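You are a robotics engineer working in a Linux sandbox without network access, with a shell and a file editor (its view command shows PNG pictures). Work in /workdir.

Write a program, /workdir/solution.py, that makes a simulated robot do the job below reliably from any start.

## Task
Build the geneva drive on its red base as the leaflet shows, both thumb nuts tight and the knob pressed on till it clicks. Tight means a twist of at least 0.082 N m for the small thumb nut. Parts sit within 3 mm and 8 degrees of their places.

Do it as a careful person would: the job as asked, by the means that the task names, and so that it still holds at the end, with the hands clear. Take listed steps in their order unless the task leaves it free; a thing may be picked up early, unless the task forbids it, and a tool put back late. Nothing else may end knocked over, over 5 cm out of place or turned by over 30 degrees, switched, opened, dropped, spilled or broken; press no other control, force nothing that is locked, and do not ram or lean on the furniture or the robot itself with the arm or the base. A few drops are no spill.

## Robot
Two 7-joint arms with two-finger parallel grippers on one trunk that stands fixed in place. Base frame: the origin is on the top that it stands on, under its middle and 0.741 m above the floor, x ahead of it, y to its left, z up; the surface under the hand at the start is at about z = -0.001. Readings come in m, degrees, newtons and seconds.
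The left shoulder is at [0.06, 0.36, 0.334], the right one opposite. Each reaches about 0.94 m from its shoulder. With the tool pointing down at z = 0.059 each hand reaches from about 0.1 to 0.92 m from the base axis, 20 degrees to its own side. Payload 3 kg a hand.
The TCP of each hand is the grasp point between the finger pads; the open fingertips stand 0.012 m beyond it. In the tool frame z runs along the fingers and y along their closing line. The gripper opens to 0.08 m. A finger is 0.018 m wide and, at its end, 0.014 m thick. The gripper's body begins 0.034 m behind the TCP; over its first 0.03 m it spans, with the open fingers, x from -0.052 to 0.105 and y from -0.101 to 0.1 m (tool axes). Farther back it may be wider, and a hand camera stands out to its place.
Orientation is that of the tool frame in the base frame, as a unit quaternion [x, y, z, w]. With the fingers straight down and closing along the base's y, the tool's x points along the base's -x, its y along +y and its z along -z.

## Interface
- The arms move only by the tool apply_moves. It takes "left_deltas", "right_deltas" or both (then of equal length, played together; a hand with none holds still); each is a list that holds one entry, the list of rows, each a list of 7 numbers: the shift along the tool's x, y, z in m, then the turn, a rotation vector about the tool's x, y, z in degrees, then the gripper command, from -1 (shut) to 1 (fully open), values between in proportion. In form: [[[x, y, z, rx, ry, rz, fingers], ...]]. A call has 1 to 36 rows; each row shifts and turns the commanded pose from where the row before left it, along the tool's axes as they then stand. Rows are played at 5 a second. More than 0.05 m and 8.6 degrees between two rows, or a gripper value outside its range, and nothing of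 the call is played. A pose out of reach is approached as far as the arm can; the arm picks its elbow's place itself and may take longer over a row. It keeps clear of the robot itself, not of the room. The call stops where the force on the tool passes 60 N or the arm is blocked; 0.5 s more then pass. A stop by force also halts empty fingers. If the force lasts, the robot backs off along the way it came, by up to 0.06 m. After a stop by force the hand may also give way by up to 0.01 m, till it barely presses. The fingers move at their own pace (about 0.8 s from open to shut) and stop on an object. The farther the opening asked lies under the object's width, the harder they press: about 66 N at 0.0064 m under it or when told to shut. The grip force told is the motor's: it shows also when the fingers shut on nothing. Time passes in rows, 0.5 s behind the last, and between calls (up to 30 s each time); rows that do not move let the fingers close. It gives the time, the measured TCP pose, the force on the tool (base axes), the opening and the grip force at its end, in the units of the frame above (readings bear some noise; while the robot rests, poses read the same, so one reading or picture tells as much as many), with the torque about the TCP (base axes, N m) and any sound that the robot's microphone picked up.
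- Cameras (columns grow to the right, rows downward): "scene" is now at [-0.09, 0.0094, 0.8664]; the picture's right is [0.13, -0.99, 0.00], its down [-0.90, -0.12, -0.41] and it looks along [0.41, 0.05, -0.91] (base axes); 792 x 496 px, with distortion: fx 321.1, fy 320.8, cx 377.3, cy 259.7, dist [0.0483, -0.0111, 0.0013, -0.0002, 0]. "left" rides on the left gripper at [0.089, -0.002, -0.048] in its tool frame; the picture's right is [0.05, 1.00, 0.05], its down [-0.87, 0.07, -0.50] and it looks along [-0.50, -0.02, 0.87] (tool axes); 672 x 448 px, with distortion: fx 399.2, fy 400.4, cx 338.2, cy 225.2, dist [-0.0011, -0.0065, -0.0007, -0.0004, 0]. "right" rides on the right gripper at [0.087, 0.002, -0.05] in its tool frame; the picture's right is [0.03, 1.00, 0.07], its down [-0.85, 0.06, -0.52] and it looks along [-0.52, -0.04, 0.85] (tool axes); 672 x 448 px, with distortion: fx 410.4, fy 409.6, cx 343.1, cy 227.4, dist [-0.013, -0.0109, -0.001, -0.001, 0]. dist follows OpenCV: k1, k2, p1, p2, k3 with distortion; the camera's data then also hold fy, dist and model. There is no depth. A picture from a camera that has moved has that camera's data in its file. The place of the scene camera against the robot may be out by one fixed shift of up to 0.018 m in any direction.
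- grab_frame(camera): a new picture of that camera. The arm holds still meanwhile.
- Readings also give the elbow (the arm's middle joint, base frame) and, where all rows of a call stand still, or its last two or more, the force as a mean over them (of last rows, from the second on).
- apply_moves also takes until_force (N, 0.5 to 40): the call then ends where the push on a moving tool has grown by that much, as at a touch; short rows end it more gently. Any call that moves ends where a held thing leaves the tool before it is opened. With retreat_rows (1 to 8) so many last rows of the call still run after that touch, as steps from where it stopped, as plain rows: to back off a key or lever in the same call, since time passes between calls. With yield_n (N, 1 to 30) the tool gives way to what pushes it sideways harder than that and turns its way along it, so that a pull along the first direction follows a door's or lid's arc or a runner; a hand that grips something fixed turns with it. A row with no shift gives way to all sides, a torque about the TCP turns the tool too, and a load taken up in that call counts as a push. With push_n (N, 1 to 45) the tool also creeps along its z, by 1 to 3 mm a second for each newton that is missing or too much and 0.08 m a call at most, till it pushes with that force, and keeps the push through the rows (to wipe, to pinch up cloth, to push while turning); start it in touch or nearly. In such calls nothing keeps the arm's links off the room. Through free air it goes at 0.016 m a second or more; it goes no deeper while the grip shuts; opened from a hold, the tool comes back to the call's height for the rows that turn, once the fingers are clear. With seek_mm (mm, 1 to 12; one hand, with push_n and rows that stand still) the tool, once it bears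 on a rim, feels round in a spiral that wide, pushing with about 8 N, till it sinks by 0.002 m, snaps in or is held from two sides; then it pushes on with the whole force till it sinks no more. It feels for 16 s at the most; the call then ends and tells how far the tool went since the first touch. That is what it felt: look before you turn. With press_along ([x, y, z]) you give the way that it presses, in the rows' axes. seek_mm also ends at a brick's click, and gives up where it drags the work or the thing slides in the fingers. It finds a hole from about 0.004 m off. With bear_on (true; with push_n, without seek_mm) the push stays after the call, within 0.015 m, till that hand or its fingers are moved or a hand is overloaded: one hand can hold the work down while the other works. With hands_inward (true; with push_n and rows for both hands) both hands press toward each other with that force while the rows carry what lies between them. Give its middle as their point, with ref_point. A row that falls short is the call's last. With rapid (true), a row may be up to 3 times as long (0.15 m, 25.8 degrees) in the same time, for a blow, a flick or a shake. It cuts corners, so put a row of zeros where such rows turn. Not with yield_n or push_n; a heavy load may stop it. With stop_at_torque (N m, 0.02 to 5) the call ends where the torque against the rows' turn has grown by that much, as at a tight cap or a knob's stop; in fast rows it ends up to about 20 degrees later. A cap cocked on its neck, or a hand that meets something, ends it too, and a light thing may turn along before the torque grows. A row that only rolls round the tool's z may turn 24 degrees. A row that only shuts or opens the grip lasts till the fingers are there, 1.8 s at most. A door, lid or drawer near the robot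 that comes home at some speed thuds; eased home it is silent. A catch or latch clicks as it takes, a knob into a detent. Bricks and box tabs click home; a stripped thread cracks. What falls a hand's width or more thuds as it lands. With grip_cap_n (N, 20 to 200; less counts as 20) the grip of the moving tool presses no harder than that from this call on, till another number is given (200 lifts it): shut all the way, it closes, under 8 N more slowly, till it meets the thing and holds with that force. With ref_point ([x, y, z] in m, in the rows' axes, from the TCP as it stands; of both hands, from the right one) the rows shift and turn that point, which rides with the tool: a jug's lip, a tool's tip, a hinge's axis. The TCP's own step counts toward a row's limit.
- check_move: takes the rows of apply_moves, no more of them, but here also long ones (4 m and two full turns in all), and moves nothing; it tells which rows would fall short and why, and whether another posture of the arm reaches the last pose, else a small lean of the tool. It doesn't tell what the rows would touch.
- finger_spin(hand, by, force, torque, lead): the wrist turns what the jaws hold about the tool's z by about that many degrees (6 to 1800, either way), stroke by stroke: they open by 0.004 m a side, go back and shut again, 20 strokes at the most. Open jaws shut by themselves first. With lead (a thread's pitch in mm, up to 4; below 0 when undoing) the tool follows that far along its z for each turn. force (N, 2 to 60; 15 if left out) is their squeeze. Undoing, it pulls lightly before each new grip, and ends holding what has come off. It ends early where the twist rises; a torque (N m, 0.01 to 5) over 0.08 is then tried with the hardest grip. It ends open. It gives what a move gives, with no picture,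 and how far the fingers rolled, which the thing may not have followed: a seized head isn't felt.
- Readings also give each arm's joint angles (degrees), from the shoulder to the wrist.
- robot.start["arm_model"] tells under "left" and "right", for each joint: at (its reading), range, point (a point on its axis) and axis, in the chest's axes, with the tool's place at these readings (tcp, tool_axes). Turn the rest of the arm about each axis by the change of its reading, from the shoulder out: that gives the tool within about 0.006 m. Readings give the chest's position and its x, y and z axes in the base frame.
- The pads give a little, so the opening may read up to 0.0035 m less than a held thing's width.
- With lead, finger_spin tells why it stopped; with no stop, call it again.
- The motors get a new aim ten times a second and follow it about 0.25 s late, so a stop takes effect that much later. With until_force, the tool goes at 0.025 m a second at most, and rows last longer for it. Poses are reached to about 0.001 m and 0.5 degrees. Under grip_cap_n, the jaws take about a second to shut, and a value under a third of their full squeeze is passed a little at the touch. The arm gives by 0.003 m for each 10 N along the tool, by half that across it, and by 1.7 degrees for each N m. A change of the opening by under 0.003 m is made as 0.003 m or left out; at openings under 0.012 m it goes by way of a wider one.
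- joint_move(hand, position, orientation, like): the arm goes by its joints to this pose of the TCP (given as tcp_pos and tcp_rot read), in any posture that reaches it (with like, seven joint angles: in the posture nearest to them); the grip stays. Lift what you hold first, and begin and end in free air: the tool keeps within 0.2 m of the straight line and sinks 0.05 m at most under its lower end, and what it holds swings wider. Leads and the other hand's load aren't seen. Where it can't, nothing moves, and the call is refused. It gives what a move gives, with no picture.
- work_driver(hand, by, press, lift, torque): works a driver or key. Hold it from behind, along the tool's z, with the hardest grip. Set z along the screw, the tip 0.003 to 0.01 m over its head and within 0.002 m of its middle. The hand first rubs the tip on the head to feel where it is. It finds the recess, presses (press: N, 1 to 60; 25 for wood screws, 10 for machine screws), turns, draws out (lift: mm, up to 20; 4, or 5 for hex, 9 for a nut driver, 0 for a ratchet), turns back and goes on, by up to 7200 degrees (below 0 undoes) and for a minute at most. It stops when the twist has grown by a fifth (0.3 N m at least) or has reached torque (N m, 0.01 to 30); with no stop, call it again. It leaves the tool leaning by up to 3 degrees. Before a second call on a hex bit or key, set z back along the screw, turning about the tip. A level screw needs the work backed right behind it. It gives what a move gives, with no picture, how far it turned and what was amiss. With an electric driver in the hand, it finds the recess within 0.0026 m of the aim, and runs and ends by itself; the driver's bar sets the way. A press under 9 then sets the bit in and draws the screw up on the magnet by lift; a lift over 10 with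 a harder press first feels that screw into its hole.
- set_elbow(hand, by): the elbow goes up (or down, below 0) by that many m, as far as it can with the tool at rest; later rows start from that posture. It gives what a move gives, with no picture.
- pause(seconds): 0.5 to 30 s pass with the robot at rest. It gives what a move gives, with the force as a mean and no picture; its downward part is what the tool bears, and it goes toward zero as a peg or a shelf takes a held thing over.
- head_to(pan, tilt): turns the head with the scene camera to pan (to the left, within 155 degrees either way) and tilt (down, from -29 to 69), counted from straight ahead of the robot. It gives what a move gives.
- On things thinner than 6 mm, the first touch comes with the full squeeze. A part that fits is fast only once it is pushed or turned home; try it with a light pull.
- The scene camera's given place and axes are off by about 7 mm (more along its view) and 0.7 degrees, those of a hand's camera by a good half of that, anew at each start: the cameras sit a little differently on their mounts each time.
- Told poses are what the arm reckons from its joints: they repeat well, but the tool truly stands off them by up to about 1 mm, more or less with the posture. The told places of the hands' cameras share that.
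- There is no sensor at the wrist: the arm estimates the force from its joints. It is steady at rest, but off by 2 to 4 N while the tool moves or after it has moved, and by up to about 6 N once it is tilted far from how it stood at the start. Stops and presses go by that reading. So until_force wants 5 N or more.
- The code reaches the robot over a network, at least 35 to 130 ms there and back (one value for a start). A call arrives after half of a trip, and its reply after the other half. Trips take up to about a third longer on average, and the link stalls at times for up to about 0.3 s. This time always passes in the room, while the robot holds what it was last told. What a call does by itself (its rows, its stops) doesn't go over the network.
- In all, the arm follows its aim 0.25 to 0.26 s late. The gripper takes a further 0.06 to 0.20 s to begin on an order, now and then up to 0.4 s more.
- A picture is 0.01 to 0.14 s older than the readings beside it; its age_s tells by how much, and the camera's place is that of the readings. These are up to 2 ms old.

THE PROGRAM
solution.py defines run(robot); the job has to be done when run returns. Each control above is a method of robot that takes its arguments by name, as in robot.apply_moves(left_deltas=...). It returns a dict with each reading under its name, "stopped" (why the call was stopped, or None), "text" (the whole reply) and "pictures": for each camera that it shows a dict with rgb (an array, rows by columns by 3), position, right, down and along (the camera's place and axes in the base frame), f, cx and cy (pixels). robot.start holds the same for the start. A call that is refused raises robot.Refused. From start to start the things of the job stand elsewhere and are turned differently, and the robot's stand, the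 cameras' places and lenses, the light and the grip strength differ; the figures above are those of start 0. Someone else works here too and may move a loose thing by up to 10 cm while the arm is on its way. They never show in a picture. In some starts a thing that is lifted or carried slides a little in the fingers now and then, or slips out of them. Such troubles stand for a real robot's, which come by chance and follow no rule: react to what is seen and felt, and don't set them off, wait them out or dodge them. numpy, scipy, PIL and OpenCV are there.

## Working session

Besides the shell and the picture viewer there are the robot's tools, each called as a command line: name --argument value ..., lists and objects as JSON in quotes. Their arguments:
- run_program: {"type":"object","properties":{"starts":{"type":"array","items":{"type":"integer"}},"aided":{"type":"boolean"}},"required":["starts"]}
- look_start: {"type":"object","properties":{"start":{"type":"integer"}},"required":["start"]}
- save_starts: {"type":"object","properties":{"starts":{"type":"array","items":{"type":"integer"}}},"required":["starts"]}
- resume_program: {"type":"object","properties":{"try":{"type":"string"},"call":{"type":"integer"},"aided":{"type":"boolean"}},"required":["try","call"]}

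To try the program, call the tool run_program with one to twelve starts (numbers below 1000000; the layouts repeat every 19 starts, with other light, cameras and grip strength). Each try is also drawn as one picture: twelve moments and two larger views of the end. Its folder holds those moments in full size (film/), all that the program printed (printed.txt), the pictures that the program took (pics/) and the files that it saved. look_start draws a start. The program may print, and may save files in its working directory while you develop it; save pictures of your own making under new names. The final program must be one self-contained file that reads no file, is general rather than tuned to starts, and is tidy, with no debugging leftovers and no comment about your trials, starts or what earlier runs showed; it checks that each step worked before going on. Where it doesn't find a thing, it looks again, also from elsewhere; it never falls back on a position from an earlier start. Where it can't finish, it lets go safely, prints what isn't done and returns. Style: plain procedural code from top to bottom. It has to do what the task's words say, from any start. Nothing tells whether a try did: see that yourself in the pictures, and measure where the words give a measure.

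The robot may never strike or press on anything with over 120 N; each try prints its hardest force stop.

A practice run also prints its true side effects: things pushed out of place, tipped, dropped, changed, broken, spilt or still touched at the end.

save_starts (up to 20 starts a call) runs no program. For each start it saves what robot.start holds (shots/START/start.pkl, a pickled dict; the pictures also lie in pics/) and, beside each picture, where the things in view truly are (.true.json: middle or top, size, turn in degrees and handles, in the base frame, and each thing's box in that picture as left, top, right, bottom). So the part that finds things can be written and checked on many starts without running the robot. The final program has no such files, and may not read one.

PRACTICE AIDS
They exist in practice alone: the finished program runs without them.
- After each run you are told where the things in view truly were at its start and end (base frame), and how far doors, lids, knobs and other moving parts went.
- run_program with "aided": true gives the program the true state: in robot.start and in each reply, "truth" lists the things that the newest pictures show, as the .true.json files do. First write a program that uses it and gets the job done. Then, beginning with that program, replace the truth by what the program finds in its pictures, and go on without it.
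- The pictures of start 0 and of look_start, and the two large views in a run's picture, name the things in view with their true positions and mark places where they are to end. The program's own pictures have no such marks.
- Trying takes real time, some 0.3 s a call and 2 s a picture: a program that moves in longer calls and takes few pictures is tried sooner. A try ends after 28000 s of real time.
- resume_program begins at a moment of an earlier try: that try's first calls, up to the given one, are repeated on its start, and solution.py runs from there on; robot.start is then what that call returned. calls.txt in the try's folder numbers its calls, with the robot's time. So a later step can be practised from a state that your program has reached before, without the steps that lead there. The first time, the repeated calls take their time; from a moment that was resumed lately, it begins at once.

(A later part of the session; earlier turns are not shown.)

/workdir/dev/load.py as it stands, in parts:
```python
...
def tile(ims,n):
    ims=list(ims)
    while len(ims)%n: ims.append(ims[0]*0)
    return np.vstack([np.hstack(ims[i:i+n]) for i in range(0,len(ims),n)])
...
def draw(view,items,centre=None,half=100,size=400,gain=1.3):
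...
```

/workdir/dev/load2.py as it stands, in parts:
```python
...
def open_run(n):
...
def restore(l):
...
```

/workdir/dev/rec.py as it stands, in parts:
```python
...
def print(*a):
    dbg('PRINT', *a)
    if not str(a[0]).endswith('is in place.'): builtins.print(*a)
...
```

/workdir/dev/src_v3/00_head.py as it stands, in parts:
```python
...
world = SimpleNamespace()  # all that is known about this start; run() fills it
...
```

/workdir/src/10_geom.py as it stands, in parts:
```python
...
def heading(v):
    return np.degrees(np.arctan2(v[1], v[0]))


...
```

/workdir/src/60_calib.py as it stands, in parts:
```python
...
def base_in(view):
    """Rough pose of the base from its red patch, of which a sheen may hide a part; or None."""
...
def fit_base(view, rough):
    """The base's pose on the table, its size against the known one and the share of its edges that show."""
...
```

```bash
cd /workdir && cat src/65_find.py src/20_shapes.py
```

```text
# ---------------------------------------------------------------- finding the loose parts

# Colours as red over green and green over blue, counted from grey.
HUES = [('green', (-0.17, 0.07)), ('copper', (0.47, 0.4)), ('copper', (0.45, 0.7)), ('brass', (0.17, 0.68)),
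        ('blue', (-0.25, -0.38)), ('plain', (0.0, -0.03))]
COLOURS = ('green', 'copper', 'brass', 'blue', 'plain', 'red', 'wood')
# Each kind's colour, the least area that it shows (mm2), the tilts at which it can rest and its symmetry.
LOOKS = {'star wheel': ('plain', 1200, (0,), 90), 'lock cam': ('brass', 1200, (0,), 360),
         'drive arm': ('plain', 500, (0,), 360), 'crank': ('blue', 400, (0,), 360),
         'short collar': ('copper', 100, (0, 90), 0), 'tall collar': ('copper', 100, (0, 90), 0),
         'nut': ('plain', 150, (0, 45, 90, 180), 0), 'knob': ('plain', 120, (0, 88), 0),
         'drive pin': ('plain', 30, (0, 90), 0)}
BLACK = ('drive arm', 'knob')
ALIKE = (('short collar', 'tall collar'), ('nut', 'knob', 'drive pin'))


def covered(view, shape, T, margin):
    """Mask of the pixels that a thing takes up, with a margin round it."""
    points = carried(T, np.concatenate([shape.skin, shape.core[::2]]))
    radii = (margin + shape.spacing) * view.K[0, 0] / np.maximum(length(points - view.pose[:3, 3]), 0.05)
    mask = np.zeros(view.rgb.shape[:2], np.uint8)
    for (u, v), radius in zip(project(view, points), radii):
        cv2.circle(mask, (round(u), round(v)), round(radius), 1, -1)
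    return mask > 0


def in_sight(view, points):
    """Which points are in the picture and not behind the fingers, the leaflet or the robot."""
    rays = np.linspace(points, view.pose[:3, 3], 8, endpoint=False)
    return (in_picture(view, project(view, points)) & ~behind_fingers(view, points)
            & (np.minimum(room_gap(rays), pedestal_gap(rays)) > 0).all(0))


def footing_gap(points):
    """How far points lie beside the plates that the robot stands on."""
    beside = np.abs(np.stack([points[..., 0], np.abs(points[..., 1])], -1) - [0.02, 0.36]) - [0.14, 0.1]
    return np.minimum(beside.max(-1), length(points[..., :2]) - 0.085)


def coloured(view, *colours):
    """Mask of the pixels over the open table that are nearest to one of these colours. Only the base counts as red."""
    if not hasattr(view, 'colours'):
        height, width = view.rgb.shape[:2]
        pixels = np.mgrid[2:width:4, 2:height:4].T
        points = on_level(view, pixels, world.table + 0.004)
        shown = in_sight(view, points) & (footing_gap(points) > 0.006) & (points[:, 0] > -0.05)
        shown = (shown & (length(points - view.pose[:3, 3]) < 0.5)).reshape(pixels.shape[:2])
        balance = np.exp(-np.cumsum(np.r_[0, -world.grey[view.hand]]))
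        hue = hue_of(np.log(cv2.GaussianBlur(view.rgb, (0, 0), 1.2) * np.float32(balance / balance[1]) + 6))
        names, hues = zip(*HUES, ('red', world.red[view.hand]), ('wood', world.wood))
        nearest = np.argmin([length(hue - np.float32(known)) for known in hues], 0)
        nearest = np.int8([COLOURS.index(name) for name in names])[nearest]
        beside_base = ~covered(view, world.shapes['base'], world.base, 0.008)
        nearest[beside_base & (nearest == COLOURS.index('red'))] = COLOURS.index('copper')
        view.colours = np.where(np.kron(shown, np.ones((4, 4)))[:height, :width], nearest, np.int8(-1))
    return np.isin(view.colours, [COLOURS.index(colour) for colour in colours])


def fit_board(rough, views):
    """The pose of a board from its green patch and its edges, or None."""
    grid = level_grid(*[np.arange(c - 0.24, c + 0.24, 0.004) for c in rough[:2, 3]], world.table + 0.012)
    green = np.any([in_picture(view, project(view, grid)) & sample(np.uint8(coloured(view, 'green')), project(view, grid))
                    for view in views], 0)
    for patch in patches(ndimage.binary_opening(green, iterations=3), 1000)[:1]:
        shape = world.shapes['board']
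        fits = [refine(shape, rectangle_pose(grid[patch]) @ spin(yaw), views, freedom(0.01, swing=6), (16, 8, 4, 2))
                for yaw in (0, 90)]
        T = max(fits, key=lambda T: agreement(shape, T, views))
        if agreement(shape, T, views) > 0.3:
            return T
    return None


def slabs():
    """The boards and the base's plate, each as its pose and its half length, half width and thickness."""
    return [(board, sized([110, 100, 12])) for board in world.boards] + [(world.base, sized([100, 60, 14]))]


def slab_gaps(points):
    """How far points lie beside each slab; negative over it."""
    return np.array([(np.abs(carried(inverse(T), points)[..., :2]) - size[:2]).max(-1) for T, size in slabs()])


def floors_near(point, reach):
    """The heights of the slabs and of the table, where they lie within reach of a point."""
    gaps = slab_gaps(point)
    floors = [world.table + size[2] for (_, size), gap in zip(slabs(), gaps) if gap < reach]
    return floors + [world.table] if gaps.min() >= -reach else floors


def line_maps(view):
    """For eight directions of the normal, how clearly a line runs by each pixel."""
    if not hasattr(view, 'lines'):
        du, dv = slopes_of(view)
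        faint = 3 * view.grain + 0.025 * view.brightness
        power = [((du * np.float32(np.cos(a)) + dv * np.float32(np.sin(a))) ** 2).sum(2) for a in np.arange(8) * np.pi / 8]
        view.lines = np.stack([cv2.dilate(power[i] / (power[i] + faint ** 2 + 4 * power[i - 4]), None) for i in range(8)])
    return view.lines


def resting(shape, R, view, pixel, floor):
    """Pose of a shape with these axes that lies on a floor with its middle at a pixel."""
    height = -((shape.corners - shape.middle) @ R[2]).min()
    return pose(on_level(view, pixel, floor + height)[0], R) @ pose(-shape.middle)


def rest_turns(kind, point):
    """The ways in which a part can lie near a point. Flat parts may lean over a slab's edge."""
    _, _, tilts, symmetry = LOOKS[kind]
    turns = [turn(2, yaw) @ turn(0, tilt) for tilt in tilts
             for yaw in (range(0, 360, 20) if tilt % 180 else range(0, max(symmetry, 1), 10))]
    if symmetry and abs(slab_gaps(point).min()) < 0.03:
        outward = turn(2, heading(slab_gaps(point + np.eye(3) * MM).min(0) - slab_gaps(point).min()))
        turns += [outward @ turn(1, lean) @ outward.T @ R for lean in (15, 30) for R in turns]
    return turns


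def guesses(kind, view, spots, count):
    """The likeliest axes of a part, each with the one of these pixels at which it has its middle."""
    shape, lines, mask = world.shapes[kind], line_maps(view), coloured(view, LOOKS[kind][0])
    middle, last = spots.mean(0), np.array(mask.shape[::-1]) - 1
    point = on_level(view, middle, world.table + 0.02)[0]
    found = []
    for R in rest_turns(kind, point):
        T = resting(shape, R, view, middle, np.mean(floors_near(point, 0.01)))
        index = seen_edges(shape, T, view, shape.sharp.sum() // 150 + 1)
        rim, normals, spans = drawn_edges(shape, T, view, index)
        bins = np.rint(heading(normals.T) / 22.5).astype(int) % 8
        core = project(view, carried(T, shape.core[::len(shape.core) // 25 + 1]))
        (u, v), (cu, cv) = (np.clip(np.rint(pixels - middle).astype(int)[:, None] + spots, 0, last).T
                            for pixels in (rim, core))
        score = lines[bins, v, u] @ spans / spans.sum() + 0.3 * mask[cv, cu].mean(1)
        found.append((score.max(), R, spots[score.argmax()]))
    found.sort(key=lambda guess: -guess[0])
    return [(R, spot) for score, R, spot in found[:count] if score > max(0.55, found[0][0] - 0.12)]


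def noted(kind, T, weight=np.inf):
    """A loose part at T, with the weight of the evidence for it."""
    shape = world.shapes[kind]
    return SimpleNamespace(kind=kind, shape=shape, pose=T, middle=carried(T, shape.middle), weight=weight)


def as_part(kind, T, views):
    """A part at T with its views and the share of its edges that they confirm."""
    confirmed, expected = sum(support(world.shapes[kind], T, view) for view in views)
    part = noted(kind, T, confirmed - 0.25 * expected)
    part.views, part.share = views, confirmed / (expected + 10)
    return part


def refitted(part, T, spreads, reaches):
    return as_part(part.kind, refine(part.shape, T, part.views, spreads, reaches), part.views)


def share_by_view(part):
    """The share of a part's edges that its views confirm if each view may be a little out of place."""
    return np.mean([agreement(part.shape, refine(part.shape, part.pose, [view], freedom(MM, 0.0002), (4, 3, 2)), [view])
                    for view in part.views])


def laid_flat(R, tilts):
    """These axes, tipped to the nearest of the tilts."""
    tilt = angle_between(R[:, 2], UP)
    excess = tilt - min(tilts, key=lambda rest: abs(rest - tilt))
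    return Rotation.from_rotvec(unit(np.cross(R[:, 2], UP)) * np.radians(excess)).as_matrix() @ R


def settled(part):
    """The part laid flat on the table or board, if that fits its views about as well."""
    T = pose(part.middle, laid_flat(part.pose[:3, :3], LOOKS[part.kind][2])) @ pose(-part.shape.middle)
    rise = min(np.array(floors_near(part.middle, 0.01)) - carried(T, part.shape.corners)[:, 2].min(), key=abs)
    flat = refitted(part, shifted(T, rise * (abs(rise) < 0.0045) * UP), freedom(0.002, 0.0002, swing=5), (4, 3, 2))
    nearly_flat = angle_between(T[:3, 2], part.pose[:3, 2]) < 9
    return flat if nearly_flat and share_by_view(flat) > 0.85 * share_by_view(part) else part


def identify(kinds, view, spots, views, count=4):
    """The part that best explains the views, with its middle at one of these pixels of one of them; or None."""
    tried = []
    for kind in kinds:
        shape = world.shapes[kind]
        for R, spot in guesses(kind, view, spots, count):
            point = on_level(view, spot, world.table + 0.02)
            seeing = [other for other in views if other is view or in_sight(other, point)[0]]
            for floor in floors_near(point[0], 0.015):
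                T = refine(shape, resting(shape, R, view, spot, floor), seeing, freedom(0.004, 0.004, 10, 10), (7, 4, 2))
                tried.append(as_part(kind, T, seeing))
    tried.sort(key=lambda part: -part.weight)
    tried += [refitted(part, part.pose, freedom(0.004, 0.004, 20, 20), (12, 8, 6, 4, 3, 2, 2)) for part in tried[:3]]
    return max(tried, key=lambda part: part.weight, default=None)


def stands_out(part, view):
    """The share of bare floor round a part, or 0 if its colour or brightness is not that of its kind."""
    colour, floor = LOOKS[part.kind][0], coloured(view, 'green', 'wood')
    body = covered(view, part.shape, part.pose, 0.001)
    ring = covered(view, part.shape, part.pose, 0.008) & ~body & coloured(view, *COLOURS)
    if not (body.any() and ring.any() and floor.any()):
        return 0.0
    light = view.tone[body, 1] - np.median((view.tone[..., 1] - 0.45 * coloured(view, 'wood'))[floor])
    if colour != 'plain':
        likely = coloured(view, colour)[body].sum() > 0.2 * coloured(view, *COLOURS)[body].sum()
    else:
        likely = np.median(light) < 0.35 if part.kind in BLACK else np.percentile(light, 95) > -0.1
    return coloured(view, 'green', 'wood', 'red')[ring].mean() * likely


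def find_parts(views, known):
    """All loose parts in the views, apart from those that are known."""
    found = []
    for colour in ('blue', 'brass', 'copper', 'plain'):
        masks = [ndimage.binary_opening(coloured(view, colour), iterations=2) for view in views]
        explained = [(world.shapes['posts'], world.base)] + model_things(world.base, world.drive)[1:]
        explained += [(part.shape, part.pose) for part in [*known, *found]]
        for _ in range(30):
            for mask, view in zip(masks, views):
                for shape, T in explained:
                    mask &= ~covered(view, shape, T, 0.002)
            explained = []
            blobs = [(patch.sum() * ((view.pose[2, 3] - world.table) / view.K[0, 0] / MM) ** 2, patch, mask, view)
                     for mask, view in zip(masks, views) for patch in patches(mask, 20)[:1]]
            area, patch, mask, view = max(blobs, key=lambda blob: blob[0], default=(0, None, None, None))
            fitting = [kind for kind in LOOKS if LOOKS[kind][0] == colour and LOOKS[kind][1] < area]
            if not fitting:
                break
            around = ndimage.binary_fill_holes(ndimage.binary_dilation(patch, iterations=8))
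            part = identify(fitting, view, np.argwhere(around[::2, ::2])[:, ::-1] * 2, views) if area < 12000 else None
            if part and part.share > 0.3:
                part.weight *= stands_out(part, view) ** 2
                found.append(part)
                explained = [(part.shape, part.pose)]
            if not explained or not (patch & covered(view, *explained[0], 0.002)).any():
                mask &= ~patch
    return [part for part in found if part.weight > 10]


def survey(middle):
    """Looks over the table round a place and renews what is known of the parts and of a board there."""
    middle = np.r_[middle[:2], world.table]
    corners = 0.085 * turn(2, world.random.uniform(0, 90) - np.arange(0, 360, 90))[:, :, 0]
    views = [view_of(middle + corner, 0.28, (25, 10, 40, -5)) for corner in corners]
    views = [view for view in views if view]
    if not views:
        return
    for i, board in enumerate(world.boards):
        if length(board[:3, 3] - middle) < 0.05:
            fitted = fit_board(board, views)
            world.boards[i] = board if fitted is None else fitted
    for view in views:
        view.others = fixed_things()
    world.loose = [part for part in world.loose if length(part.middle - middle) > 0.15]
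    world.loose += [noted(part.kind, part.pose, part.weight) for part in find_parts(views, world.loose)]


def close_look(part):
    """What two close views show at the place of a part, or None."""
    top = view_of(part.middle, 0.17, (30, 15, 45, 0))
    side = top and view_of(part.middle, 0.15, (0, 15, -15, 30, 45), unlike=top)
    if not side:
        return None
    top.others = side.others = fixed_things()
    spots = (project(top, part.middle) + np.mgrid[-20:21:2, -20:21:2].T.reshape(-1, 2)).astype(int)
    seen = identify(next((kinds for kinds in ALIKE if part.kind in kinds), [part.kind]), top, spots, [top, side], 6)
    seen = seen and settled(seen)
    if seen and share_by_view(seen) > 0.3 and stands_out(seen, top) > 0.3:
        return noted(seen.kind, seen.pose, seen.weight)
    return None


def places_to_search():
    """The boards and the base, then the rest of the table."""
    table = level_grid([0.2, 0.42, 0.64], np.arange(-0.55, 0.56, 0.22), world.table).reshape(-1, 3)
    table = table[(room_gap(table) > 0.05) & (pedestal_gap(table) > 0)]
    return [T[:3, 3] for T, _ in slabs()] + sorted(table, key=lambda place: length(place - world.base[:3, 3]))


def forget(part):
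    world.loose = [other for other in world.loose if other is not part]


def locate(kind):
    """A loose part of this kind, with its pose measured from close by; None if there is none on the whole table."""
    places, empty = places_to_search(), []
    for _ in range(40):
        known = [part for part in world.loose
                 if part.kind == kind and sum(length(part.middle - spot) < 0.01 for spot in empty) < 2]
        if world.last_seen is not None:
            survey(world.last_seen)
            world.last_seen = None
        elif known:
            part = max(known, key=lambda part: part.weight)
            seen = close_look(part)
            forget(part)
            world.loose += [seen] if seen else []
            if seen and seen.kind == kind:
                return seen
            empty.append(part.middle)
            world.last_seen = None if seen else part.middle
        elif places:
            survey(places.pop(0))
    return None
# ---------------------------------------------------------------- shapes of the things
# Drawings are in millimetres at the nominal size; the true size is measured at each start.

POST_X, TALL_POST, SHORT_POST = 34, 77.7, 66.7


def arc(x, y, radius, start=0, end=360):
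    angles = np.radians(np.linspace(start, end, int(abs(end - start) / 7.5) + 2))
    points = np.c_[x + radius * np.cos(angles), y + radius * np.sin(angles)]
    return points[:-1] if end - start == 360 else points


def band_round(*circles):
    """Outline of a band stretched round circles, each (x, y, radius)."""
    return cv2.convexHull(np.float32(np.concatenate([arc(*circle) for circle in circles])))[:, 0].astype(float)


def plate(outline, low, high):
    """A solid as a stack of rings of corner points."""
    return np.array([np.c_[outline, np.full(len(outline), z)] for z in (low, high)])


def turned(x, y, *profile):
    """A round solid from (radius, height) pairs, from the bottom up."""
    return np.array([plate(arc(x, y, radius), z, z)[0] for radius, z in profile])


def edges_of(rings, spacing, hollow):
    """Rows of point, direction, the two faces' normals and sharpness along a solid's edges."""
    onward = np.roll(rings, -1, 1)
    sides = unit(np.cross(onward[:-1] - rings[:-1], rings[1:] - rings[:-1])) * (-1 if hollow else 1)
    faces = np.concatenate([0 * sides[:1] - UP, sides, 0 * sides[:1] + UP])
    round_about, upward = (rings, onward, faces[:-1], faces[1:]), (rings[:-1], rings[1:], np.roll(sides, 1, 1), sides)
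    rows = []
    for group in [round_about] if hollow else [round_about, upward]:
        start, end, one, other = (array.reshape(-1, 3) for array in group)
        reach = np.cumsum(length(end - start))
        marks = np.arange(spacing / 2, reach[-1], spacing)
        i = np.searchsorted(reach, marks)
        direction = unit(end - start)[i]
        rows.append(np.c_[end[i] - direction * (reach[i] - marks)[:, None], direction, one[i], other[i],
                          (one[i] * other[i]).sum(1) < 0.75])
    return np.concatenate(rows)


def thinned(points, spacing):
    return points[np.unique(np.rint(points / spacing) @ [1e6, 1e3, 1], return_index=True)[1]]


def make_shape(solids, holes, scale, spacing=1.5):
    """Edges, points on the skin and in the core, and a map of the lowest and highest z of solids with holes."""
    edges = np.concatenate([edges_of(rings, spacing, False) for rings in solids]
                           + [edges_of(rings, spacing, True) for rings in holes])
    corners = np.concatenate([rings.reshape(-1, 3) for rings in solids])
    cell, origin = 0.5, corners.min(0)[:2] - 2
    size = np.ceil((corners.max(0)[:2] + 2 - origin) / cell).astype(int)
    low, high = np.full(size, np.inf), np.full(size, -np.inf)

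    def within(ring):
        outline = np.int32(np.round((ring[:, :2] - origin)[:, ::-1] / cell * 16))
        return cv2.fillPoly(np.zeros(size, np.uint8), [outline], 1, shift=4) > 0

    for ring in (ring for rings in solids for ring in rings):
        cells = within(ring)
        low[cells], high[cells] = np.minimum(low[cells], ring[0, 2]), np.maximum(high[cells], ring[0, 2])
    for rings in holes:
        cells = within(rings[0])
        high[cells & (high <= rings[-1, 0, 2])] = rings[0, 0, 2]
        low[cells & (low >= rings[0, 0, 2])] = rings[-1, 0, 2]
    cells = np.argwhere(ndimage.binary_erosion(high > low, iterations=2)[::2, ::2]) * 2
    bottoms, tops = (np.c_[cells * cell + origin, z[cells[:, 0], cells[:, 1]]] for z in (low, high))
    k, middle = scale * MM, (corners.min(0) + corners.max(0)) / 2
    return SimpleNamespace(
        skin=thinned(np.concatenate([edges[:, :3], tops]), 2 * spacing) * k,
        core=thinned(np.linspace(bottoms + UP, tops - UP, 9).reshape(-1, 3), 2.5 * spacing) * k,
        points=edges[:, :3] * k, directions=edges[:, 3:6], faces=edges[:, 6:12].reshape(-1, 2, 3),
        sharp=edges[:, 12] > 0, spacing=spacing * k, corners=corners * k, low=low * k, high=high * k,
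        origin=origin * k, cell=cell * k, middle=middle * k, radius=length(corners - middle).max() * k)


def inside(shape, points):
    cells = np.clip(np.rint((points[..., :2] - shape.origin) / shape.cell).astype(int), 0, np.array(shape.low.shape) - 1)
    cells = cells[..., 0], cells[..., 1]
    return (points[..., 2] > shape.low[cells]) & (points[..., 2] < shape.high[cells])


def hidden_by(shape, points, eye):
    """Which points (in the shape's frame) the shape hides from an eye."""
    steps = np.cumsum(np.linspace(0.5, 3.5, 36))[:, None] * MM
    return inside(shape, points[:, None] + unit(eye - points)[:, None] * steps).any(1)


def seen_edges(shape, T, view, every=1):
    """Indices of the edge points that show as lines in a view."""
    eye = carried(inverse(T), view.pose[:3, 3])
    facing = np.einsum('nij,nj->ni', shape.faces, eye - shape.points) > 0
    index = np.flatnonzero((facing[:, 0] != facing[:, 1]) | (facing[:, 0] & shape.sharp))[::every]
    lift = unit((shape.faces[index] * (0.6 + 0.4 * facing[index, :, None])).sum(1)) * 0.9 * MM
    return index[~hidden_by(shape, shape.points[index] + lift, eye)]


def bore(x, radius, low, high):
    return plate(arc(x, 0, radius), low, high)


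def peg(x, radius, low, high):
    return turned(x, 0, (radius, low), (radius, high - 0.9), (radius - 0.9, high))


def rounded_plate(half_length, half_width, radius, thickness):
    return plate(band_round(*[(x * (half_length - radius), y * (half_width - radius), radius)
                              for x in (-1, 1) for y in (-1, 1)]), 0, thickness)


def bite(radius, cut):
    """The arc that a circle round the other post cuts out of a disc, and the half angle that it takes."""
    apart = 2 * POST_X
    taken, swept = (np.degrees(np.arccos((a * a + apart ** 2 - b * b) / (2 * a * apart)))
                    for a, b in ((radius, cut), (cut, radius)))
    return arc(apart, 0, cut, 180 + swept, 180 - swept), taken


def make_shapes(scale):
    hollow, taken = bite(37.1, 49.5)
    cam = np.concatenate([hollow[1:-1], arc(0, 0, 37.1, taken, 360 - taken)])
    slot = np.concatenate([[[48, -5.3]], arc(19.7, 0, 5.3, 270, 90), [[48, 5.3]]]) @ turn(2, 45)[:2, :2].T
    quarter = np.concatenate([bite(48.3, 37.6)[0], slot])
    star = np.concatenate([quarter @ turn(2, angle)[:2, :2].T for angle in (0, 90, 180, 270)])
    posts = [turned(x, 0, (5, 14), (5, top - 11), (3.9, top - 8.6), (3.9, top - 2.5), (3, top))
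             for x, top in ((-POST_X, TALL_POST), (POST_X, SHORT_POST))]
    label = plate(np.array([[28, -55], [88, -55], [88, -43], [28, -43]]), 14, 14.5)
    drawings = {
        'base': ([rounded_plate(100, 60, 12, 14), *posts, label], []),
        'posts': ([*posts, label], []),
        'board': ([rounded_plate(110, 100, 8, 12)], []),
        'short collar': ([bore(0, 11.9, 0, 12)], [bore(0, 5.2, 0, 12)]),
        'tall collar': ([bore(0, 10.9, 0, 23)], [bore(0, 5.2, 0, 23)]),
        'drive arm': ([plate(band_round((0, 0, 13), (48, 0, 8), (-22, 0, 8)), 0, 10), peg(-22, 3, 10, 40)],
                      [bore(0, 5.2, 0, 10), bore(48, 5.1, 1, 10)]),
        'drive pin': ([turned(0, 0, (3.9, 0), (5, 1.1), (5, 24), (3.9, 25.1))], []),
        'lock cam': ([plate(cam, 0, 10), bore(0, 13, 10, 21.8)], [bore(0, 5.2, 0, 21.8), bore(-22, 3.2, 0, 10)]),
        'star wheel': ([plate(star, 0, 8), bore(0, 11.9, 8, 19.8)], [bore(0, 5.2, 0, 19.8)]),
        'crank': ([plate(band_round((0, 0, 12), (-42, 0, 9.5)), 0, 10), peg(-42, 3, 10, 20)],
                  [bore(0, 5.2, 0, 10), bore(-22, 3.2, 0, 10)]),
        'nut': ([bore(0, 8.7, 0, 5.1), bore(0, 12.75, 5.1, 16)], [bore(0, 4.4, 0, 16)]),
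        'knob': ([bore(0, 8.6, 0, 10.3), turned(0, 0, (8, 10.3), (9, 16), (9.1, 26), (7.4, 28.8), (3, 30.4))],
                 [bore(0, 3.5, 0, 10)])}
    return {kind: make_shape(*drawing, scale, 2.5 if kind in ('base', 'board') else 1.2)
            for kind, drawing in drawings.items()}
```

```bash
cd /workdir && grep -n "slipped" runs/0{1,2}*_start*/printed.txt | head -40; ls runs | tail -30 | tr '\n' ' '; cat dev/rec.py; cat dev/load2.py
```

```text
runs/015_start78/printed.txt:1:the star wheel slipped out of the fingers
runs/022_start89/printed.txt:1:the star wheel slipped out of the fingers
runs/023_start102/printed.txt:1:the short collar slipped out of the fingers
runs/023_start104/printed.txt:1:the short collar slipped out of the fingers
runs/023_start93/printed.txt:2:the drive arm slipped out of the fingers
runs/023_start93/printed.txt:3:the star wheel slipped out of the fingers
runs/023_start93/printed.txt:4:the star wheel slipped out of the fingers
015_start84 015_start85 017_start76 018_start76 019_start100 019_start119 019_start138 019_start81 020_start80 021_start80 022_start86 022_start87 022_start88 022_start89 022_start90 022_start92 022_start93 023_start102 023_start104 023_start90 023_start92 023_start93 023_start94 023_start95 023_start96 023_start99 024_start90 025_start90 026_start102 027_start96 

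# ---- development only
import pickle, time, traceback, sys, builtins
np.set_printoptions(precision=2, suppress=True, linewidth=200)
LOG = []
TRUE = {'crank': 'blue crank', 'nut': 'small thumb nut', 'knob': 'crank knob', 'base': 'model base'}
DBG = open('debug.txt', 'w')
NCALL = [0]
def dbg(*a):
    builtins.print(f"[{NCALL[0]} t{world.reading['time']:.0f} v{len(LOG)-1}]", *a, file=DBG, flush=True)
def print(*a):
    dbg('PRINT', *a)
    if not str(a[0]).endswith('is in place.'): builtins.print(*a)
def state():
    d = {k: v for k, v in vars(world).items() if k not in ('robot', 'reading', 'shapes', 'loose', 'held', 'built', 'random')}
    d['loose'] = [(p.kind, p.pose, p.weight) for p in world.loose]
    d['held'] = world.held and {k: v for k, v in vars(world.held).items() if k != 'shape'}
    d['built'] = len(world.built)
    d['reading'] = {k: v for k, v in world.reading.items() if k not in ('pictures', 'truth')}
    return pickle.loads(pickle.dumps(d))
def wrap(name):
    def deco(after):
        inner = globals()[name]
        globals()[name] = lambda *a, **k: after(inner, *a, **k)
    return deco
def mm(D): return f'{D[:3, 3] * 1000} {np.degrees(rotation_vector(D[:3, :3]))}'
@wrap('look')
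def _(f, hand):
    robot = world.robot; got = []
    world.robot = SimpleNamespace(grab_frame=lambda **k: (got.append(robot.grab_frame(**k)), got[0])[1])
    try: v = f(hand)
    finally: world.robot = robot
    NCALL[0] += 1; v.truth = got[0].get('truth')
    stack = [fr.name for fr in traceback.extract_stack() if fr.name not in ('_', '<lambda>', '<listcomp>')]
    LOG.append(dict(tag='/'.join(stack[-3:]), call=NCALL[0], hand=hand, told=v.told, K=v.K, dist=v.dist, gap=v.gap, tool=v.tool, world=state(), truth=v.truth))
    return v
@wrap('command')
def _(f, name, **kw):
    NCALL[0] += 1
    try:
        r = f(name, **kw)
    except Trouble as t:
        if name == 'joint_move' and not isinstance(t, Slipped): dbg('REFUSED', kw['hand'], joints_of(kw['hand']).tolist(), np.round(kw['like'], 1).tolist(), joints_of(other_hand(kw['hand'])).tolist(), arm_gaps(kw['hand'], np.array([kw['like']]), joints_of(other_hand(kw['hand'])), False).T * 1000)
        else: dbg('EXC', name, t, world.reading['stopped'], world.reading.get('heard'))
        raise
    h = kw.get('hand') or ('left' if 'left_deltas' in kw else 'right')
    if 'out of reach' in r['text']: dbg('    SHORT', [l for l in r['text'].split('\n') if 'out of reach' in l][0][-130:], joints_of(h).tolist())
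    if name == 'joint_move' and length(link_frames(h, joints_of(h))[3][0] - link_frames(h, kw['like'])[3][0]) > 0.025: dbg('    SWIVEL', h, joints_of(h).tolist(), np.round(kw['like']).tolist())
    if r['stopped'] or r.get('heard') or name == 'finger_spin' or 'push_n' in kw:
        dbg('   ', name, {k: v for k, v in kw.items() if k in ('push_n', 'seek_mm', 'until_force')}, tool_of(h)[:3, 3] * 1000, 'F', r[h + '_contact_force'], str(r['stopped']).replace('the force on the tool changed by as much as was asked; the commanded pose is now the measured one', 'touch')[:90], r.get('heard') or '', r.get('fingers rolled') or '')
    return r
@wrap('measure_base')
def _(f):
    f(); dbg('base', world.base[:3, 3] * 1000, round(heading(world.base[:, 0]), 1), 'scale', round(world.scale, 4), world.grey)
@wrap('survey')
def _(f, m):
    f(m); dbg('survey', m, [(p.kind, (p.middle * 1000).round().tolist(), round(min(p.weight, 9999))) for p in world.loose if length(p.middle - m) < 0.3])
@wrap('close_look')
def _(f, p):
    s = f(p)
    dbg('close', p.kind, s and (s.kind, s.middle * 1000, 'lean', round(angle_between(s.pose[:3, 2], UP)), 'weight', round(s.weight)))
    return s
@wrap('take')
def _(f, part, pick):
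    G = inverse(pick.pose)
    dbg('take', part.kind, pick.hand, 'tilt', round(np.degrees(np.arctan2(G[2, 0], -G[2, 2]))), 'w', round(pick.width * 1000, 1), 'cost', round(pick.cost, 1), pick.posture.round())
    f(part, pick); dbg('   taken gap', gap_of(pick.hand) * 1000)
@wrap('agreement')
def _(f, *a):
    r = f(*a)
    name = sys._getframe(2).f_code.co_name
    if name in ('take', 'shows_seated'):
        l = sys._getframe(2).f_locals
        dbg('   ', name, 'share', round(r, 2), (l['T'] - (l['part'].pose if name == 'take' else l['seat']))[:3, 3] * 1000)
    if name == 'sight_held': SH.append(round(float(r), 2))
    return r
SH = []
@wrap('sight_held')
def _(f, v):
    H = world.held.pose; r = f(v); P = pose(0.006 * UP)
    dbg('    held', SH[-2:], mm(inverse(P) @ world.held.pose @ inverse(H) @ P), 'gap', round(v.gap * 1000, 1)); return r
@wrap('sight_model')
def _(f, v, *a):
    B = world.base; r = f(v, *a)
    c, e = sum(support(s, T, v) for s, T in model_things(r, world.drive))
    dbg('    model', round(c / e, 2), round(c), mm(inverse(B) @ r), 'drive', round(world.drive, 1)); return r
@wrap('lower')
def _(f, goal, seat):
    dbg('    lower to', tool_for(seat)[:3, 3] * 1000)
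    r = f(goal, seat); dbg('    lowered', r, (tool_of(world.held.hand) - tool_for(seat))[:3, 3] * 1000); return r
@wrap('screw_on')
def _(f, goal, seat):
    dbg('    screw to', tool_for(seat)[:3, 3] * 1000); f(goal, seat)
@wrap('set_down')
def _(f, p):
    dbg('set_down', p.goal.pose[:3, 3], round(angle_between(p.goal.pose[:3, 2], UP))); f(p)
@wrap('run')
def _(f, robot):
    try:
        f(robot)
    except Exception:
        traceback.print_exc(file=sys.stdout); traceback.print_exc(file=DBG)
    dbg('END cpu', time.process_time(), 'MB', __import__('resource').getrusage(0).ru_maxrss // 1024, [l for l in world.reading['text'].split('\n') if 'hardest' in l])
    pickle.dump(LOG, open('log.pkl', 'wb'))
exec(open('/workdir/dev/load.py').read())
def open_run(n):
    d=sorted(glob.glob(f'/workdir/runs/*_start{n}'))[-1] if '_' not in str(n) else '/workdir/runs/'+n
    L=pickle.load(open(d+'/log.pkl','rb'))
    if L and 'rgb' not in L[0]:
        pics=[p for p in sorted(glob.glob(d+'/pics/*t.png'),key=lambda p:int(p.split('/')[-1].split('_')[0])) if '/000_' not in p]
        assert len(pics)==len(L),(len(pics),len(L))
        for l,p in zip(L,pics): l['path']=p
    _CUR[0]=L
    return d,L
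_SH={}; _CUR=[None]; _RED={}
def restore(l):
    w=dict(l['world']); vars(world).update(w); world.random=np.random.default_rng(0)
    if 'scale' in w:
        if w['scale'] not in _SH: _SH[w['scale']]=make_shapes(w['scale'])
        world.shapes=_SH[w['scale']]
    world.built=STEPS[:w['built']]
    if 'red' not in w and 'grey' in w:
        if id(_CUR[0]) not in _RED:
            g=world.grey; measure_colours([as_view(x) for x in _CUR[0] if 'measure_base' in x['tag']][-10:]); world.grey=g; _RED[id(_CUR[0])]=(world.red,_CUR[0])
        world.red=_RED[id(_CUR[0])][0]
    world.loose=[noted(k,T) for k,T,_ in w['loose']]
    world.held=w['held'] and SimpleNamespace(shape=world.shapes[w['held']['kind']],**w['held'])
    return as_view(l)
def as_view(l):
    rgb=(l['rgb'] if 'rgb' in l else cv2.imread(l['path'])[:,:,::-1]).astype(np.float32)
    return SimpleNamespace(told=l['told'],pose=l['told']@world.mount_error[l['hand']],others=[],rgb=rgb,tone=np.log(cv2.GaussianBlur(rgb,(0,0),0.7)+6),K=l['K'],dist=l['dist'],hand=l['hand'],gap=l['gap'],tool=l['tool'])
def scene_view(path):
    j=json.load(open(path[:-4]+'.json')); j['rgb']=cv2.imread(path)[:,:,::-1]; return make_view(j)
def fake_robot(log):
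    def command(name,**kw):
        if name=='joint_move':
            h=kw['hand']; log.append((h,joints_of(h),np.array(kw['like'])))
            world.reading=dict(world.reading); world.reading.update({h+'_joint angles':kw['like'],h+'_tcp_pos':kw['position'],h+'_tcp_rot':kw['orientation'],'stopped':None})
        return world.reading
    globals()['command']=command; globals()['look']=lambda h:None
```

```bash
cd /workdir && for f in runs/015_start78 runs/022_start89 runs/023_start102 runs/023_start104 runs/023_start93; do echo == $f; grep -B4 -A1 "PRINT.*slipped" $f/debug.txt | cut -c1-210; done; grep -h -A14 "screw to" runs/023_start102/debug.txt | cut -c1-220 | head -30
```

```text
== runs/015_start78
[167 t244 v44] take star wheel left tilt 15 w 24.1 cost 4.4 [  58.   32.   16.  124.  -19.   12. -181.]
[173 t254 v45]     take share 0.77 [ 0.56 -0.07  0.65]
[177 t259 v45]    taken gap 23.099999999999998
[178 t260 v45] EXC joint_move the star wheel slipped out of the fingers stopped (left hand): the held thing left the tool; the commanded pose is now the measured one None
[178 t260 v45] PRINT the star wheel slipped out of the fingers
[186 t267 v49] survey [ 0.28 -0.21  0.11] [('crank', [352.0, -226.0, 13.0], 788), ('star wheel', [291.0, -218.0, 13.0], 1392), ('nut', [293.0, -266.0, 11.0], 125), ('knob', [369.0, -330.0, 13.0], 86), ('nut', [
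== runs/022_start89
[190 t286 v48] close star wheel ('star wheel', array([ 257.02, -274.36,   22.56]), 'lean', 0, 'weight', 1672)
[190 t286 v48] take star wheel left tilt 0 w 25.8 cost 1.4 [ 30.  54.  51.  97. -50.  54.  -9.]
[194 t291 v49]     take share 0.81 [-0.42  0.01  0.32]
[198 t297 v49] EXC apply_moves the star wheel slipped out of the fingers stopped in row 5 (left hand): the held thing left the tool; the commanded pose is now the measured one None
[198 t297 v49] PRINT the star wheel slipped out of the fingers
[206 t305 v53] survey [ 0.26 -0.27  0.08] [('drive pin', [527.0, -225.0, 3.0], 21), ('nut', [413.0, -200.0, 20.0], 350), ('knob', [425.0, -290.0, 22.0], 164), ('crank', [343.0, -311.0, 23.0], 468), ('star wheel
== runs/023_start102
[55 t88 v20]     take share 0.74 [-0.33  0.1   0.22]
[59 t94 v20]    taken gap 21.8
[59 t94 v20] set_down [0.35 0.4  0.01] 15
[61 t98 v20] EXC joint_move the short collar slipped out of the fingers stopped (left hand): the held thing left the tool; the commanded pose is now the measured one thud
[61 t98 v20] PRINT the short collar slipped out of the fingers
[70 t106 v24] survey [0.31 0.48 0.12] [('lock cam', [454.0, 382.0, 20.0], 1082), ('tall collar', [224.0, 319.0, 9.0], 433), ('drive arm', [286.0, 259.0, 30.0], 859), ('short collar', [253.0, 513.0, 3.0], 403)]
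== runs/023_start104
[55 t81 v19] close short collar ('short collar', array([389.36, 308.3 ,  17.95]), 'lean', 0, 'weight', 423)
[55 t81 v19] take short collar right tilt 0 w 25.5 cost 0.6 [65. 53. -2. 74.  2. 53. 83.]
[59 t85 v20]     take share 0.74 [-0.36  0.18  0.27]
[63 t91 v20] EXC apply_moves the short collar slipped out of the fingers stopped in row 4 (right hand): the held thing left the tool; the commanded pose is now the measured one None
[63 t91 v20] PRINT the short collar slipped out of the fingers
[71 t102 v24] survey [0.39 0.31 0.08] [('tall collar', [228.0, 302.0, 24.0], 353), ('drive arm', [318.0, 160.0, 33.0], 998), ('drive pin', [262.0, 139.0, 24.0], 81), ('lock cam', [394.0, 232.0, 23.0], 1668), ('
== runs/023_start93
[133 t196 v38] close drive arm ('drive arm', array([317.75, 311.83,  23.52]), 'lean', 0, 'weight', 643)
[133 t196 v38] take drive arm right tilt 0 w 26.7 cost 0.9 [ 52.  51.  23.  83. -23.  50. -81.]
[137 t202 v39]     take share 0.71 [ 0.   -0.06  0.05]
[141 t208 v39] EXC apply_moves the drive arm slipped out of the fingers stopped in row 5 (right hand): the held thing left the tool; the commanded pose is now the measured one None
[141 t208 v39] PRINT the drive arm slipped out of the fingers
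[152 t224 v43] survey [0.3  0.32 0.08] [('tall collar', [277.0, 79.0, -3.0], 16), ('tall collar', [263.0, 81.0, -2.0], 19), ('lock cam', [264.0, 376.0, 14.0], 1312), ('drive arm', [312.0, 314.0, 23.0], 747), ('
--
[249 t382 v60] close star wheel ('star wheel', array([ 336.32, -151.18,   13.34]), 'lean', 0, 'weight', 2384)
[249 t382 v60] take star wheel left tilt 0 w 24.4 cost 0.6 [ 62.  28.  -0. 120.   0.  31. -15.]
[253 t387 v61]     take share 0.83 [-0.04 -0.01 -0.12]
[257 t393 v61] EXC apply_moves the star wheel slipped out of the fingers stopped in row 4 (left hand): the held thing left the tool; the commanded pose is now the measured one None
[257 t393 v61] PRINT the star wheel slipped out of the fingers
[265 t400 v65] survey [ 0.34 -0.15  0.07] [('nut', [204.0, -270.0, 3.0], 314), ('knob', [445.0, -285.0, 13.0], 146), ('drive pin', [524.0, -193.0, -5.0], 11), ('tall collar', [277.0, 79.0, -3.0], 16), ('tall co
[270 t412 v67] close star wheel ('star wheel', array([ 335.97, -151.3 ,   13.18]), 'lean', 0, 'weight', 2325)
[270 t412 v67] take star wheel left tilt 0 w 24.4 cost 0.6 [ 60.  28.   1. 120.  -1.  31.   1.]
[274 t418 v68]     take share 0.85 [-0.17 -0.16  0.25]
[278 t423 v68] EXC apply_moves the star wheel slipped out of the fingers stopped in row 5 (left hand): the held thing left the tool; the commanded pose is now the measured one None
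[278 t423 v68] PRINT the star wheel slipped out of the fingers
[286 t431 v72] survey [ 0.34 -0.15  0.08] [('nut', [204.0, -270.0, 3.0], 314), ('knob', [445.0, -285.0, 13.0], 146), ('drive pin', [524.0, -193.0, -5.0], 11), ('tall collar', [277.0, 79.0, -3.0], 16), ('tall co
[262 t395 v63]     screw to [308.5   55.07  82.21]
[263 t396 v63]     apply_moves {'until_force': 6} [308.2  55.3  92.8] F [-3.7, 1.5, 0.7] stopped in row 4 (left hand): the force on the tool changed by as much as was asked; the c  
[264 t462 v63]     finger_spin {} [307.7  55.5  88.6] F [-0.5, 1.4, 2.3] None  1080.0
[265 t526 v63]     finger_spin {} [307.5  55.2  86.2] F [-1.3, 1.1, 1.3] None  940.0
[266 t582 v63]     finger_spin {} [307.7  55.8  84.6] F [-0.2, -0.4, -0.6] the twist at the wrist rose to the torque asked for  379.0
[268 t583 v64]     model 0.67 3504 [-0.08 -0.    0.04] [ 0.05 -0.02 -0.06] drive 0.7
[268 t583 v64]     shows_seated share 0.69 [ 0.07 -0.03  0.41]
[268 t583 v64] PRINT The nut is in place.
[273 t589 v66] close nut ('nut', array([ 430.66, -289.41,   17.02]), 'lean', 0, 'weight', 204)
[273 t589 v66] take nut left tilt 0 w 25.2 cost 0.6 [ 61.  54.  -0.  73.   0.  53. -77.]
[277 t593 v67]     take share 0.6 [-0.18 -0.55  0.04]
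[281 t599 v67]    taken gap 24.1
[285 t605 v68]     held [0.47, 0.53] [ 0.14 -0.07 -0.26] [-0.   -0.27  0.13] gap 24.1
[285 t605 v68]     model 0.67 2945 [-0.39  0.25  0.28] [ 0.02  0.02 -0.01] drive 0.3
[286 t607 v68]     screw to [318.41 121.18  71.98]
[287 t609 v68]     apply_moves {'until_force': 6} [317.9 121.3  80.4] F [-1.1, 2.9, 1.7] stopped in row 6 (left hand): the force on the tool changed by as much as was asked; the c  
[288 t675 v68]     finger_spin {} [317.6 121.5  77.4] F [-1.6, -0.1, -0.5] None  1070.0
[289 t740 v68]     finger_spin {} [312.9 141.2  71.6] F [-1.0, -0.7, -0.4] None  940.0
[290 t796 v68]     finger_spin {} [312.5 138.9  70.1] F [-1.7, 0.3, -0.1] the twist at the wrist rose to the torque asked for  389.0
[292 t797 v69] PRINT the model is not where it was
[298 t802 v72] PRINT the base is not found
[307 t813 v75] PRINT the base is not found
[316 t824 v78] PRINT the base is not found
[322 t828 v81] PRINT the base is not found
[331 t839 v84] PRINT the base is not found
[340 t850 v87] PRINT the base is not found
[346 t854 v90] PRINT the base is not found
[352 t858 v93] PRINT the base is not found
[358 t862 v96] PRINT the base is not found
```

```bash
cd /workdir && cat solution.py | tail -50; cat runs/026_start102/printed.txt | cut -c1-400 | head -40
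```

```text
    u = x * stretch + 2 * p1 * x * y + p2 * (r + 2 * x * x)
    v = y * stretch + 2 * p2 * x * y + p1 * (r + 2 * y * y)
    return np.stack([u * view.K[0, 0] + view.K[0, 2], v * view.K[1, 1] + view.K[1, 2]], -1)


def on_level(view, pixels, z):
    """Where the rays through these pixels meet the height z."""
    flat = cv2.undistortPoints(np.array(pixels, float).reshape(-1, 1, 2), view.K, view.dist)[:, 0]
    rays = np.c_[flat, np.ones(len(flat))] @ view.pose[:3, :3].T
    return view.pose[:3, 3] + rays * ((z - view.pose[2, 3]) / np.minimum(rays[:, 2:], -0.01))


def in_picture(view, pixels, border=2):
    height, width = view.rgb.shape[:2]
    return ((pixels > border) & (pixels < [width - 1 - border, height - 1 - border])).all(-1)


def sample(image, pixels):
    """Values of an image at a 2-D array of pixels."""
    return cv2.remap(image, pixels.astype(np.float32), None, cv2.INTER_LINEAR,
                     borderMode=cv2.BORDER_REPLICATE)


def hue_of(tone):
    """Red over green and green over blue."""
    return tone[..., :2] - tone[..., 1:]


def level_grid(xs, ys, z):
    x, y = np.meshgrid(xs, ys, indexing='ij')
    return np.stack([x, y, np.full(x.shape, z)], -1)


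def patches(mask, least):
    """The connected parts of a mask with at least so many cells, the largest first."""
    labels, _ = ndimage.label(mask)
    sizes = np.bincount(labels.ravel())[1:]
    return [labels == i + 1 for i in np.argsort(-sizes) if sizes[i] >= least]

def run(robot):
    r=robot.start; h='right'
    S=pose(r[h+'_tcp_pos'],Rotation.from_quat(r[h+'_tcp_rot']).as_matrix())
    def row(A,B):
        D=inverse(A)@B; return [*map(float,D[:3,3]),*map(float,np.degrees(rotation_vector(D[:3,:3]))),-0.2]
    first=True
    for y in (0.33,0.38):
      for yaw,tilt in ((180,0),(180,-15),(180,-24)):
        Ts=[S]+[pose([x,y,0.006],turn(2,yaw)@turn(1,180+tilt))@pose([0,0,-0.012]) for x in np.arange(0.25,0.139,-0.005)]
        a=robot.check_move(right_deltas=[[row(A,B) for A,B in zip(Ts,Ts[1:])]])
        print(y,yaw,tilt,a['text'][:600 if first else 230].replace('\n',' / ')); first=False
638 [317.4 121.1  79.2] [ 0.  0. 60.] 38.8 [26, 4, 15, 164, -5, 13, -83] 420.0 None 
670 [317.5 121.6  78.3] [ -0.   0. 121.] 38.8 [12, 4, 28, 164, -10, 12, -141] 420.0 None 
701 [314.7 123.4  74.1] [  -0.    0. -178.] 39.4 [-23, 10, 57, 163, -35, 15, -184] 420.0 None 
741 [314.7 123.5  72.5] [ 1.  0. 62.] 38.4 [0, 6, 38, 164, -18, 13, -76] 420.0 None 
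772 [314.3 123.6  71.4] [  2.  -0. 123.] 38.4 [-15, 9, 50, 162, -27, 15, -131] 420.0 None 
811 [314.6 123.4  70.9] [ 1.  1. 20.] 38.1 [5, 6, 34, 164, -14, 13, -36] 309.0 the twist at the wrist rose to the torque asked for 
```

```bash
cd /workdir && cat dev/load.py | head -60; cat dev/t26.py; cat dev/mk.sh; cat dev/sub.py
```

```text
import glob,pickle,json,sys,time
for _f in sorted(glob.glob('/workdir/src/[0-8]*.py')):
    exec(compile(open(_f).read(),_f,'exec'))
np.set_printoptions(precision=3,suppress=True,linewidth=200)
def tile(ims,n):
    ims=list(ims)
    while len(ims)%n: ims.append(ims[0]*0)
    return np.vstack([np.hstack(ims[i:i+n]) for i in range(0,len(ims),n)])
def log_view(l):
    v=make_view(l['pic']); v.hand=l['hand']; v.tag=l['tag']; v.truth=l.get('truth')
    if l['hand']!='scene':
        if 'tool' in l: v.tool=l['tool']; v.gap=l['gap']; v.pose=l['pose']
        else:
            r=l['r'];h=l['hand']; v.tool=pose(r[h+'_tcp_pos'],Rotation.from_quat(r[h+'_tcp_rot']).as_matrix()); v.gap=r[h+'_finger_gap']
    return v
def draw(view,items,centre=None,half=100,size=400,gain=1.3):
    c=np.array(view.rgb.shape[1::-1])/2 if centre is None else project(view,np.asarray(centre))
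    k=size/(2*half); M=np.array([[k,0,size/2-k*c[0]],[0,k,size/2-k*c[1]]])
    im=cv2.warpAffine(np.clip(view.rgb[:,:,::-1]*gain,0,255).astype(np.uint8),M,(size,size),flags=cv2.INTER_CUBIC)
    for shape,T in items:
        f=matches(shape,T,view,2)
        px=project(view,carried(T,f.points))@M[:,:2].T+M[:,2]
        for p,g in zip(px,f.clear*np.exp(-(f.offsets/1.3)**2)):
            cv2.circle(im,tuple(np.int32(p*16)),14,(0,255,0) if g>0.4 else (0,0,255),-1,cv2.LINE_AA,4)
    return im
def load_run(d):
    vars(world).update(pickle.load(open(d+('/world2.pkl' if glob.glob(d+'/world2.pkl') else '/world.pkl'),'rb')))
    world.shapes=make_shapes(world.scale); world.built=[]; world.loose=[]
    return pickle.load(open(d+'/log.pkl','rb'))
DATA=[d for d in sorted(glob.glob('/workdir/runs/01[23]_start*')) if not d.endswith('56')]
KIND={'blue crank':'crank','small thumb nut':'nut','crank knob':'knob','model base':'base'}
# replay of the base measurement on all logged runs
exec(open('/workdir/dev/load2.py').read())
import re
for d in sorted(sum([glob.glob(f'/workdir/runs/{a}*') for a in sys.argv[1:]],[])):
    try: d,L=open_run(d.split('/')[-1])
    except Exception as e: continue
    if not L or 'world' not in L[0]: continue
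    views=[];sizes=[];o=''
    for i,l in enumerate(L):
        if 'measure_base' not in l['tag'] or (l['hand']=='left' and views and views[-1].hand=='right'): break
        if 'find_base' in l['tag']:
            b=world.base if views else None
            v=restore(l); world.shapes=make_shapes(1.)
            if b is not None: world.base=b
            r=base_in(v)
            if r is None: o+=' NONE'; continue
            T,size,share=fit_base(v,r); o+=f' [{size:.3f} {share:.2f}]'
            if len(sizes)<1+(l['hand']=='right'): world.base=T; sizes.append(size); views.append(v)
        else: views.append(as_view(l))
    t=time.time()
    fits=[fit_base_and_cameras(views, world.base @ spin(yaw), np.mean(sizes)) for yaw in (0,180)]
    fit=max(fits,key=lambda f:sum(f.shares))
    tr=[x for l in L[:3] for x in (l.get('truth') or []) if x['name']=='model base']
    print(d[-11:],o,[round(float(np.mean(f.shares)),2) for f in fits],'min',round(min(fit.shares),2),fit.base[:3,3]*1000,round(heading(fit.base[:,0])),round(fit.scale,3),tr and (tr[0].get('middle'),tr[0].get('turn')),round(time.time()-t,1))
#!/bin/bash
# mk.sh [dev]: joins the sources into solution.py
cd /workdir
python3 - "$@" <<'P'
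import glob,sys
s='\n\n'.join(open(f).read() for f in sorted(glob.glob('src/*.py')))
for f in sys.argv[1:]: s+=open(f'dev/{f}.py').read()
open('solution.py','w').write(s)
P
python3 -m py_compile solution.py && rm -rf __pycache__ && wc -l solution.py
def sub(f,a,b):
    s=open('/workdir/src/'+f).read(); assert s.count(a)==1,(f,s.count(a),a); open('/workdir/src/'+f,'w').write(s.replace(a,b))
def fn(f,name,new):
    import re
    s=open('/workdir/src/'+f).read()
    m=re.search(r'^def '+name+r'\(.*?(?=\n\n\n|\n*\Z)',s,re.S|re.M); assert m,(f,name)
    open('/workdir/src/'+f,'w').write(s[:m.start()]+new.strip('\n')+s[m.end():])
```

```bash
cd /workdir && cat > dev/t32.py <<'E'
exec(open('/workdir/dev/load2.py').read())
ims=[]
for run,i0 in (('023_start90',73),('023_start102',70)):
    d,L=open_run(run)
    for i in range(i0,i0+3):
        v=restore(L[i]); r=base_in(v)
        if r is None: print(run,i,L[i]['tag'],'none'); ims.append(draw(v,[],half=224,size=448)); continue
        T,size,share=fit_base(v,r)
        print(run,i,L[i]['tag'],r[:3,3],heading(r[:,0]),T[:3,3],heading(T[:,0]),size,share, world.base[:3,3],heading(world.base[:,0]))
        ims.append(draw(v,[(world.shapes['base'],T)],half=224,size=448))
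cv2.imwrite('dev/a.png',tile(ims,3))
E
python3 dev/t32.py
```

```text
023_start90 73 recover/find_base/view_of none
023_start90 74 recover/find_base/view_of none
023_start90 75 recover/find_base/view_of none
023_start102 70 recover/find_base/view_of none
023_start102 71 recover/find_base/view_of none
023_start102 72 recover/find_base/view_of none
```

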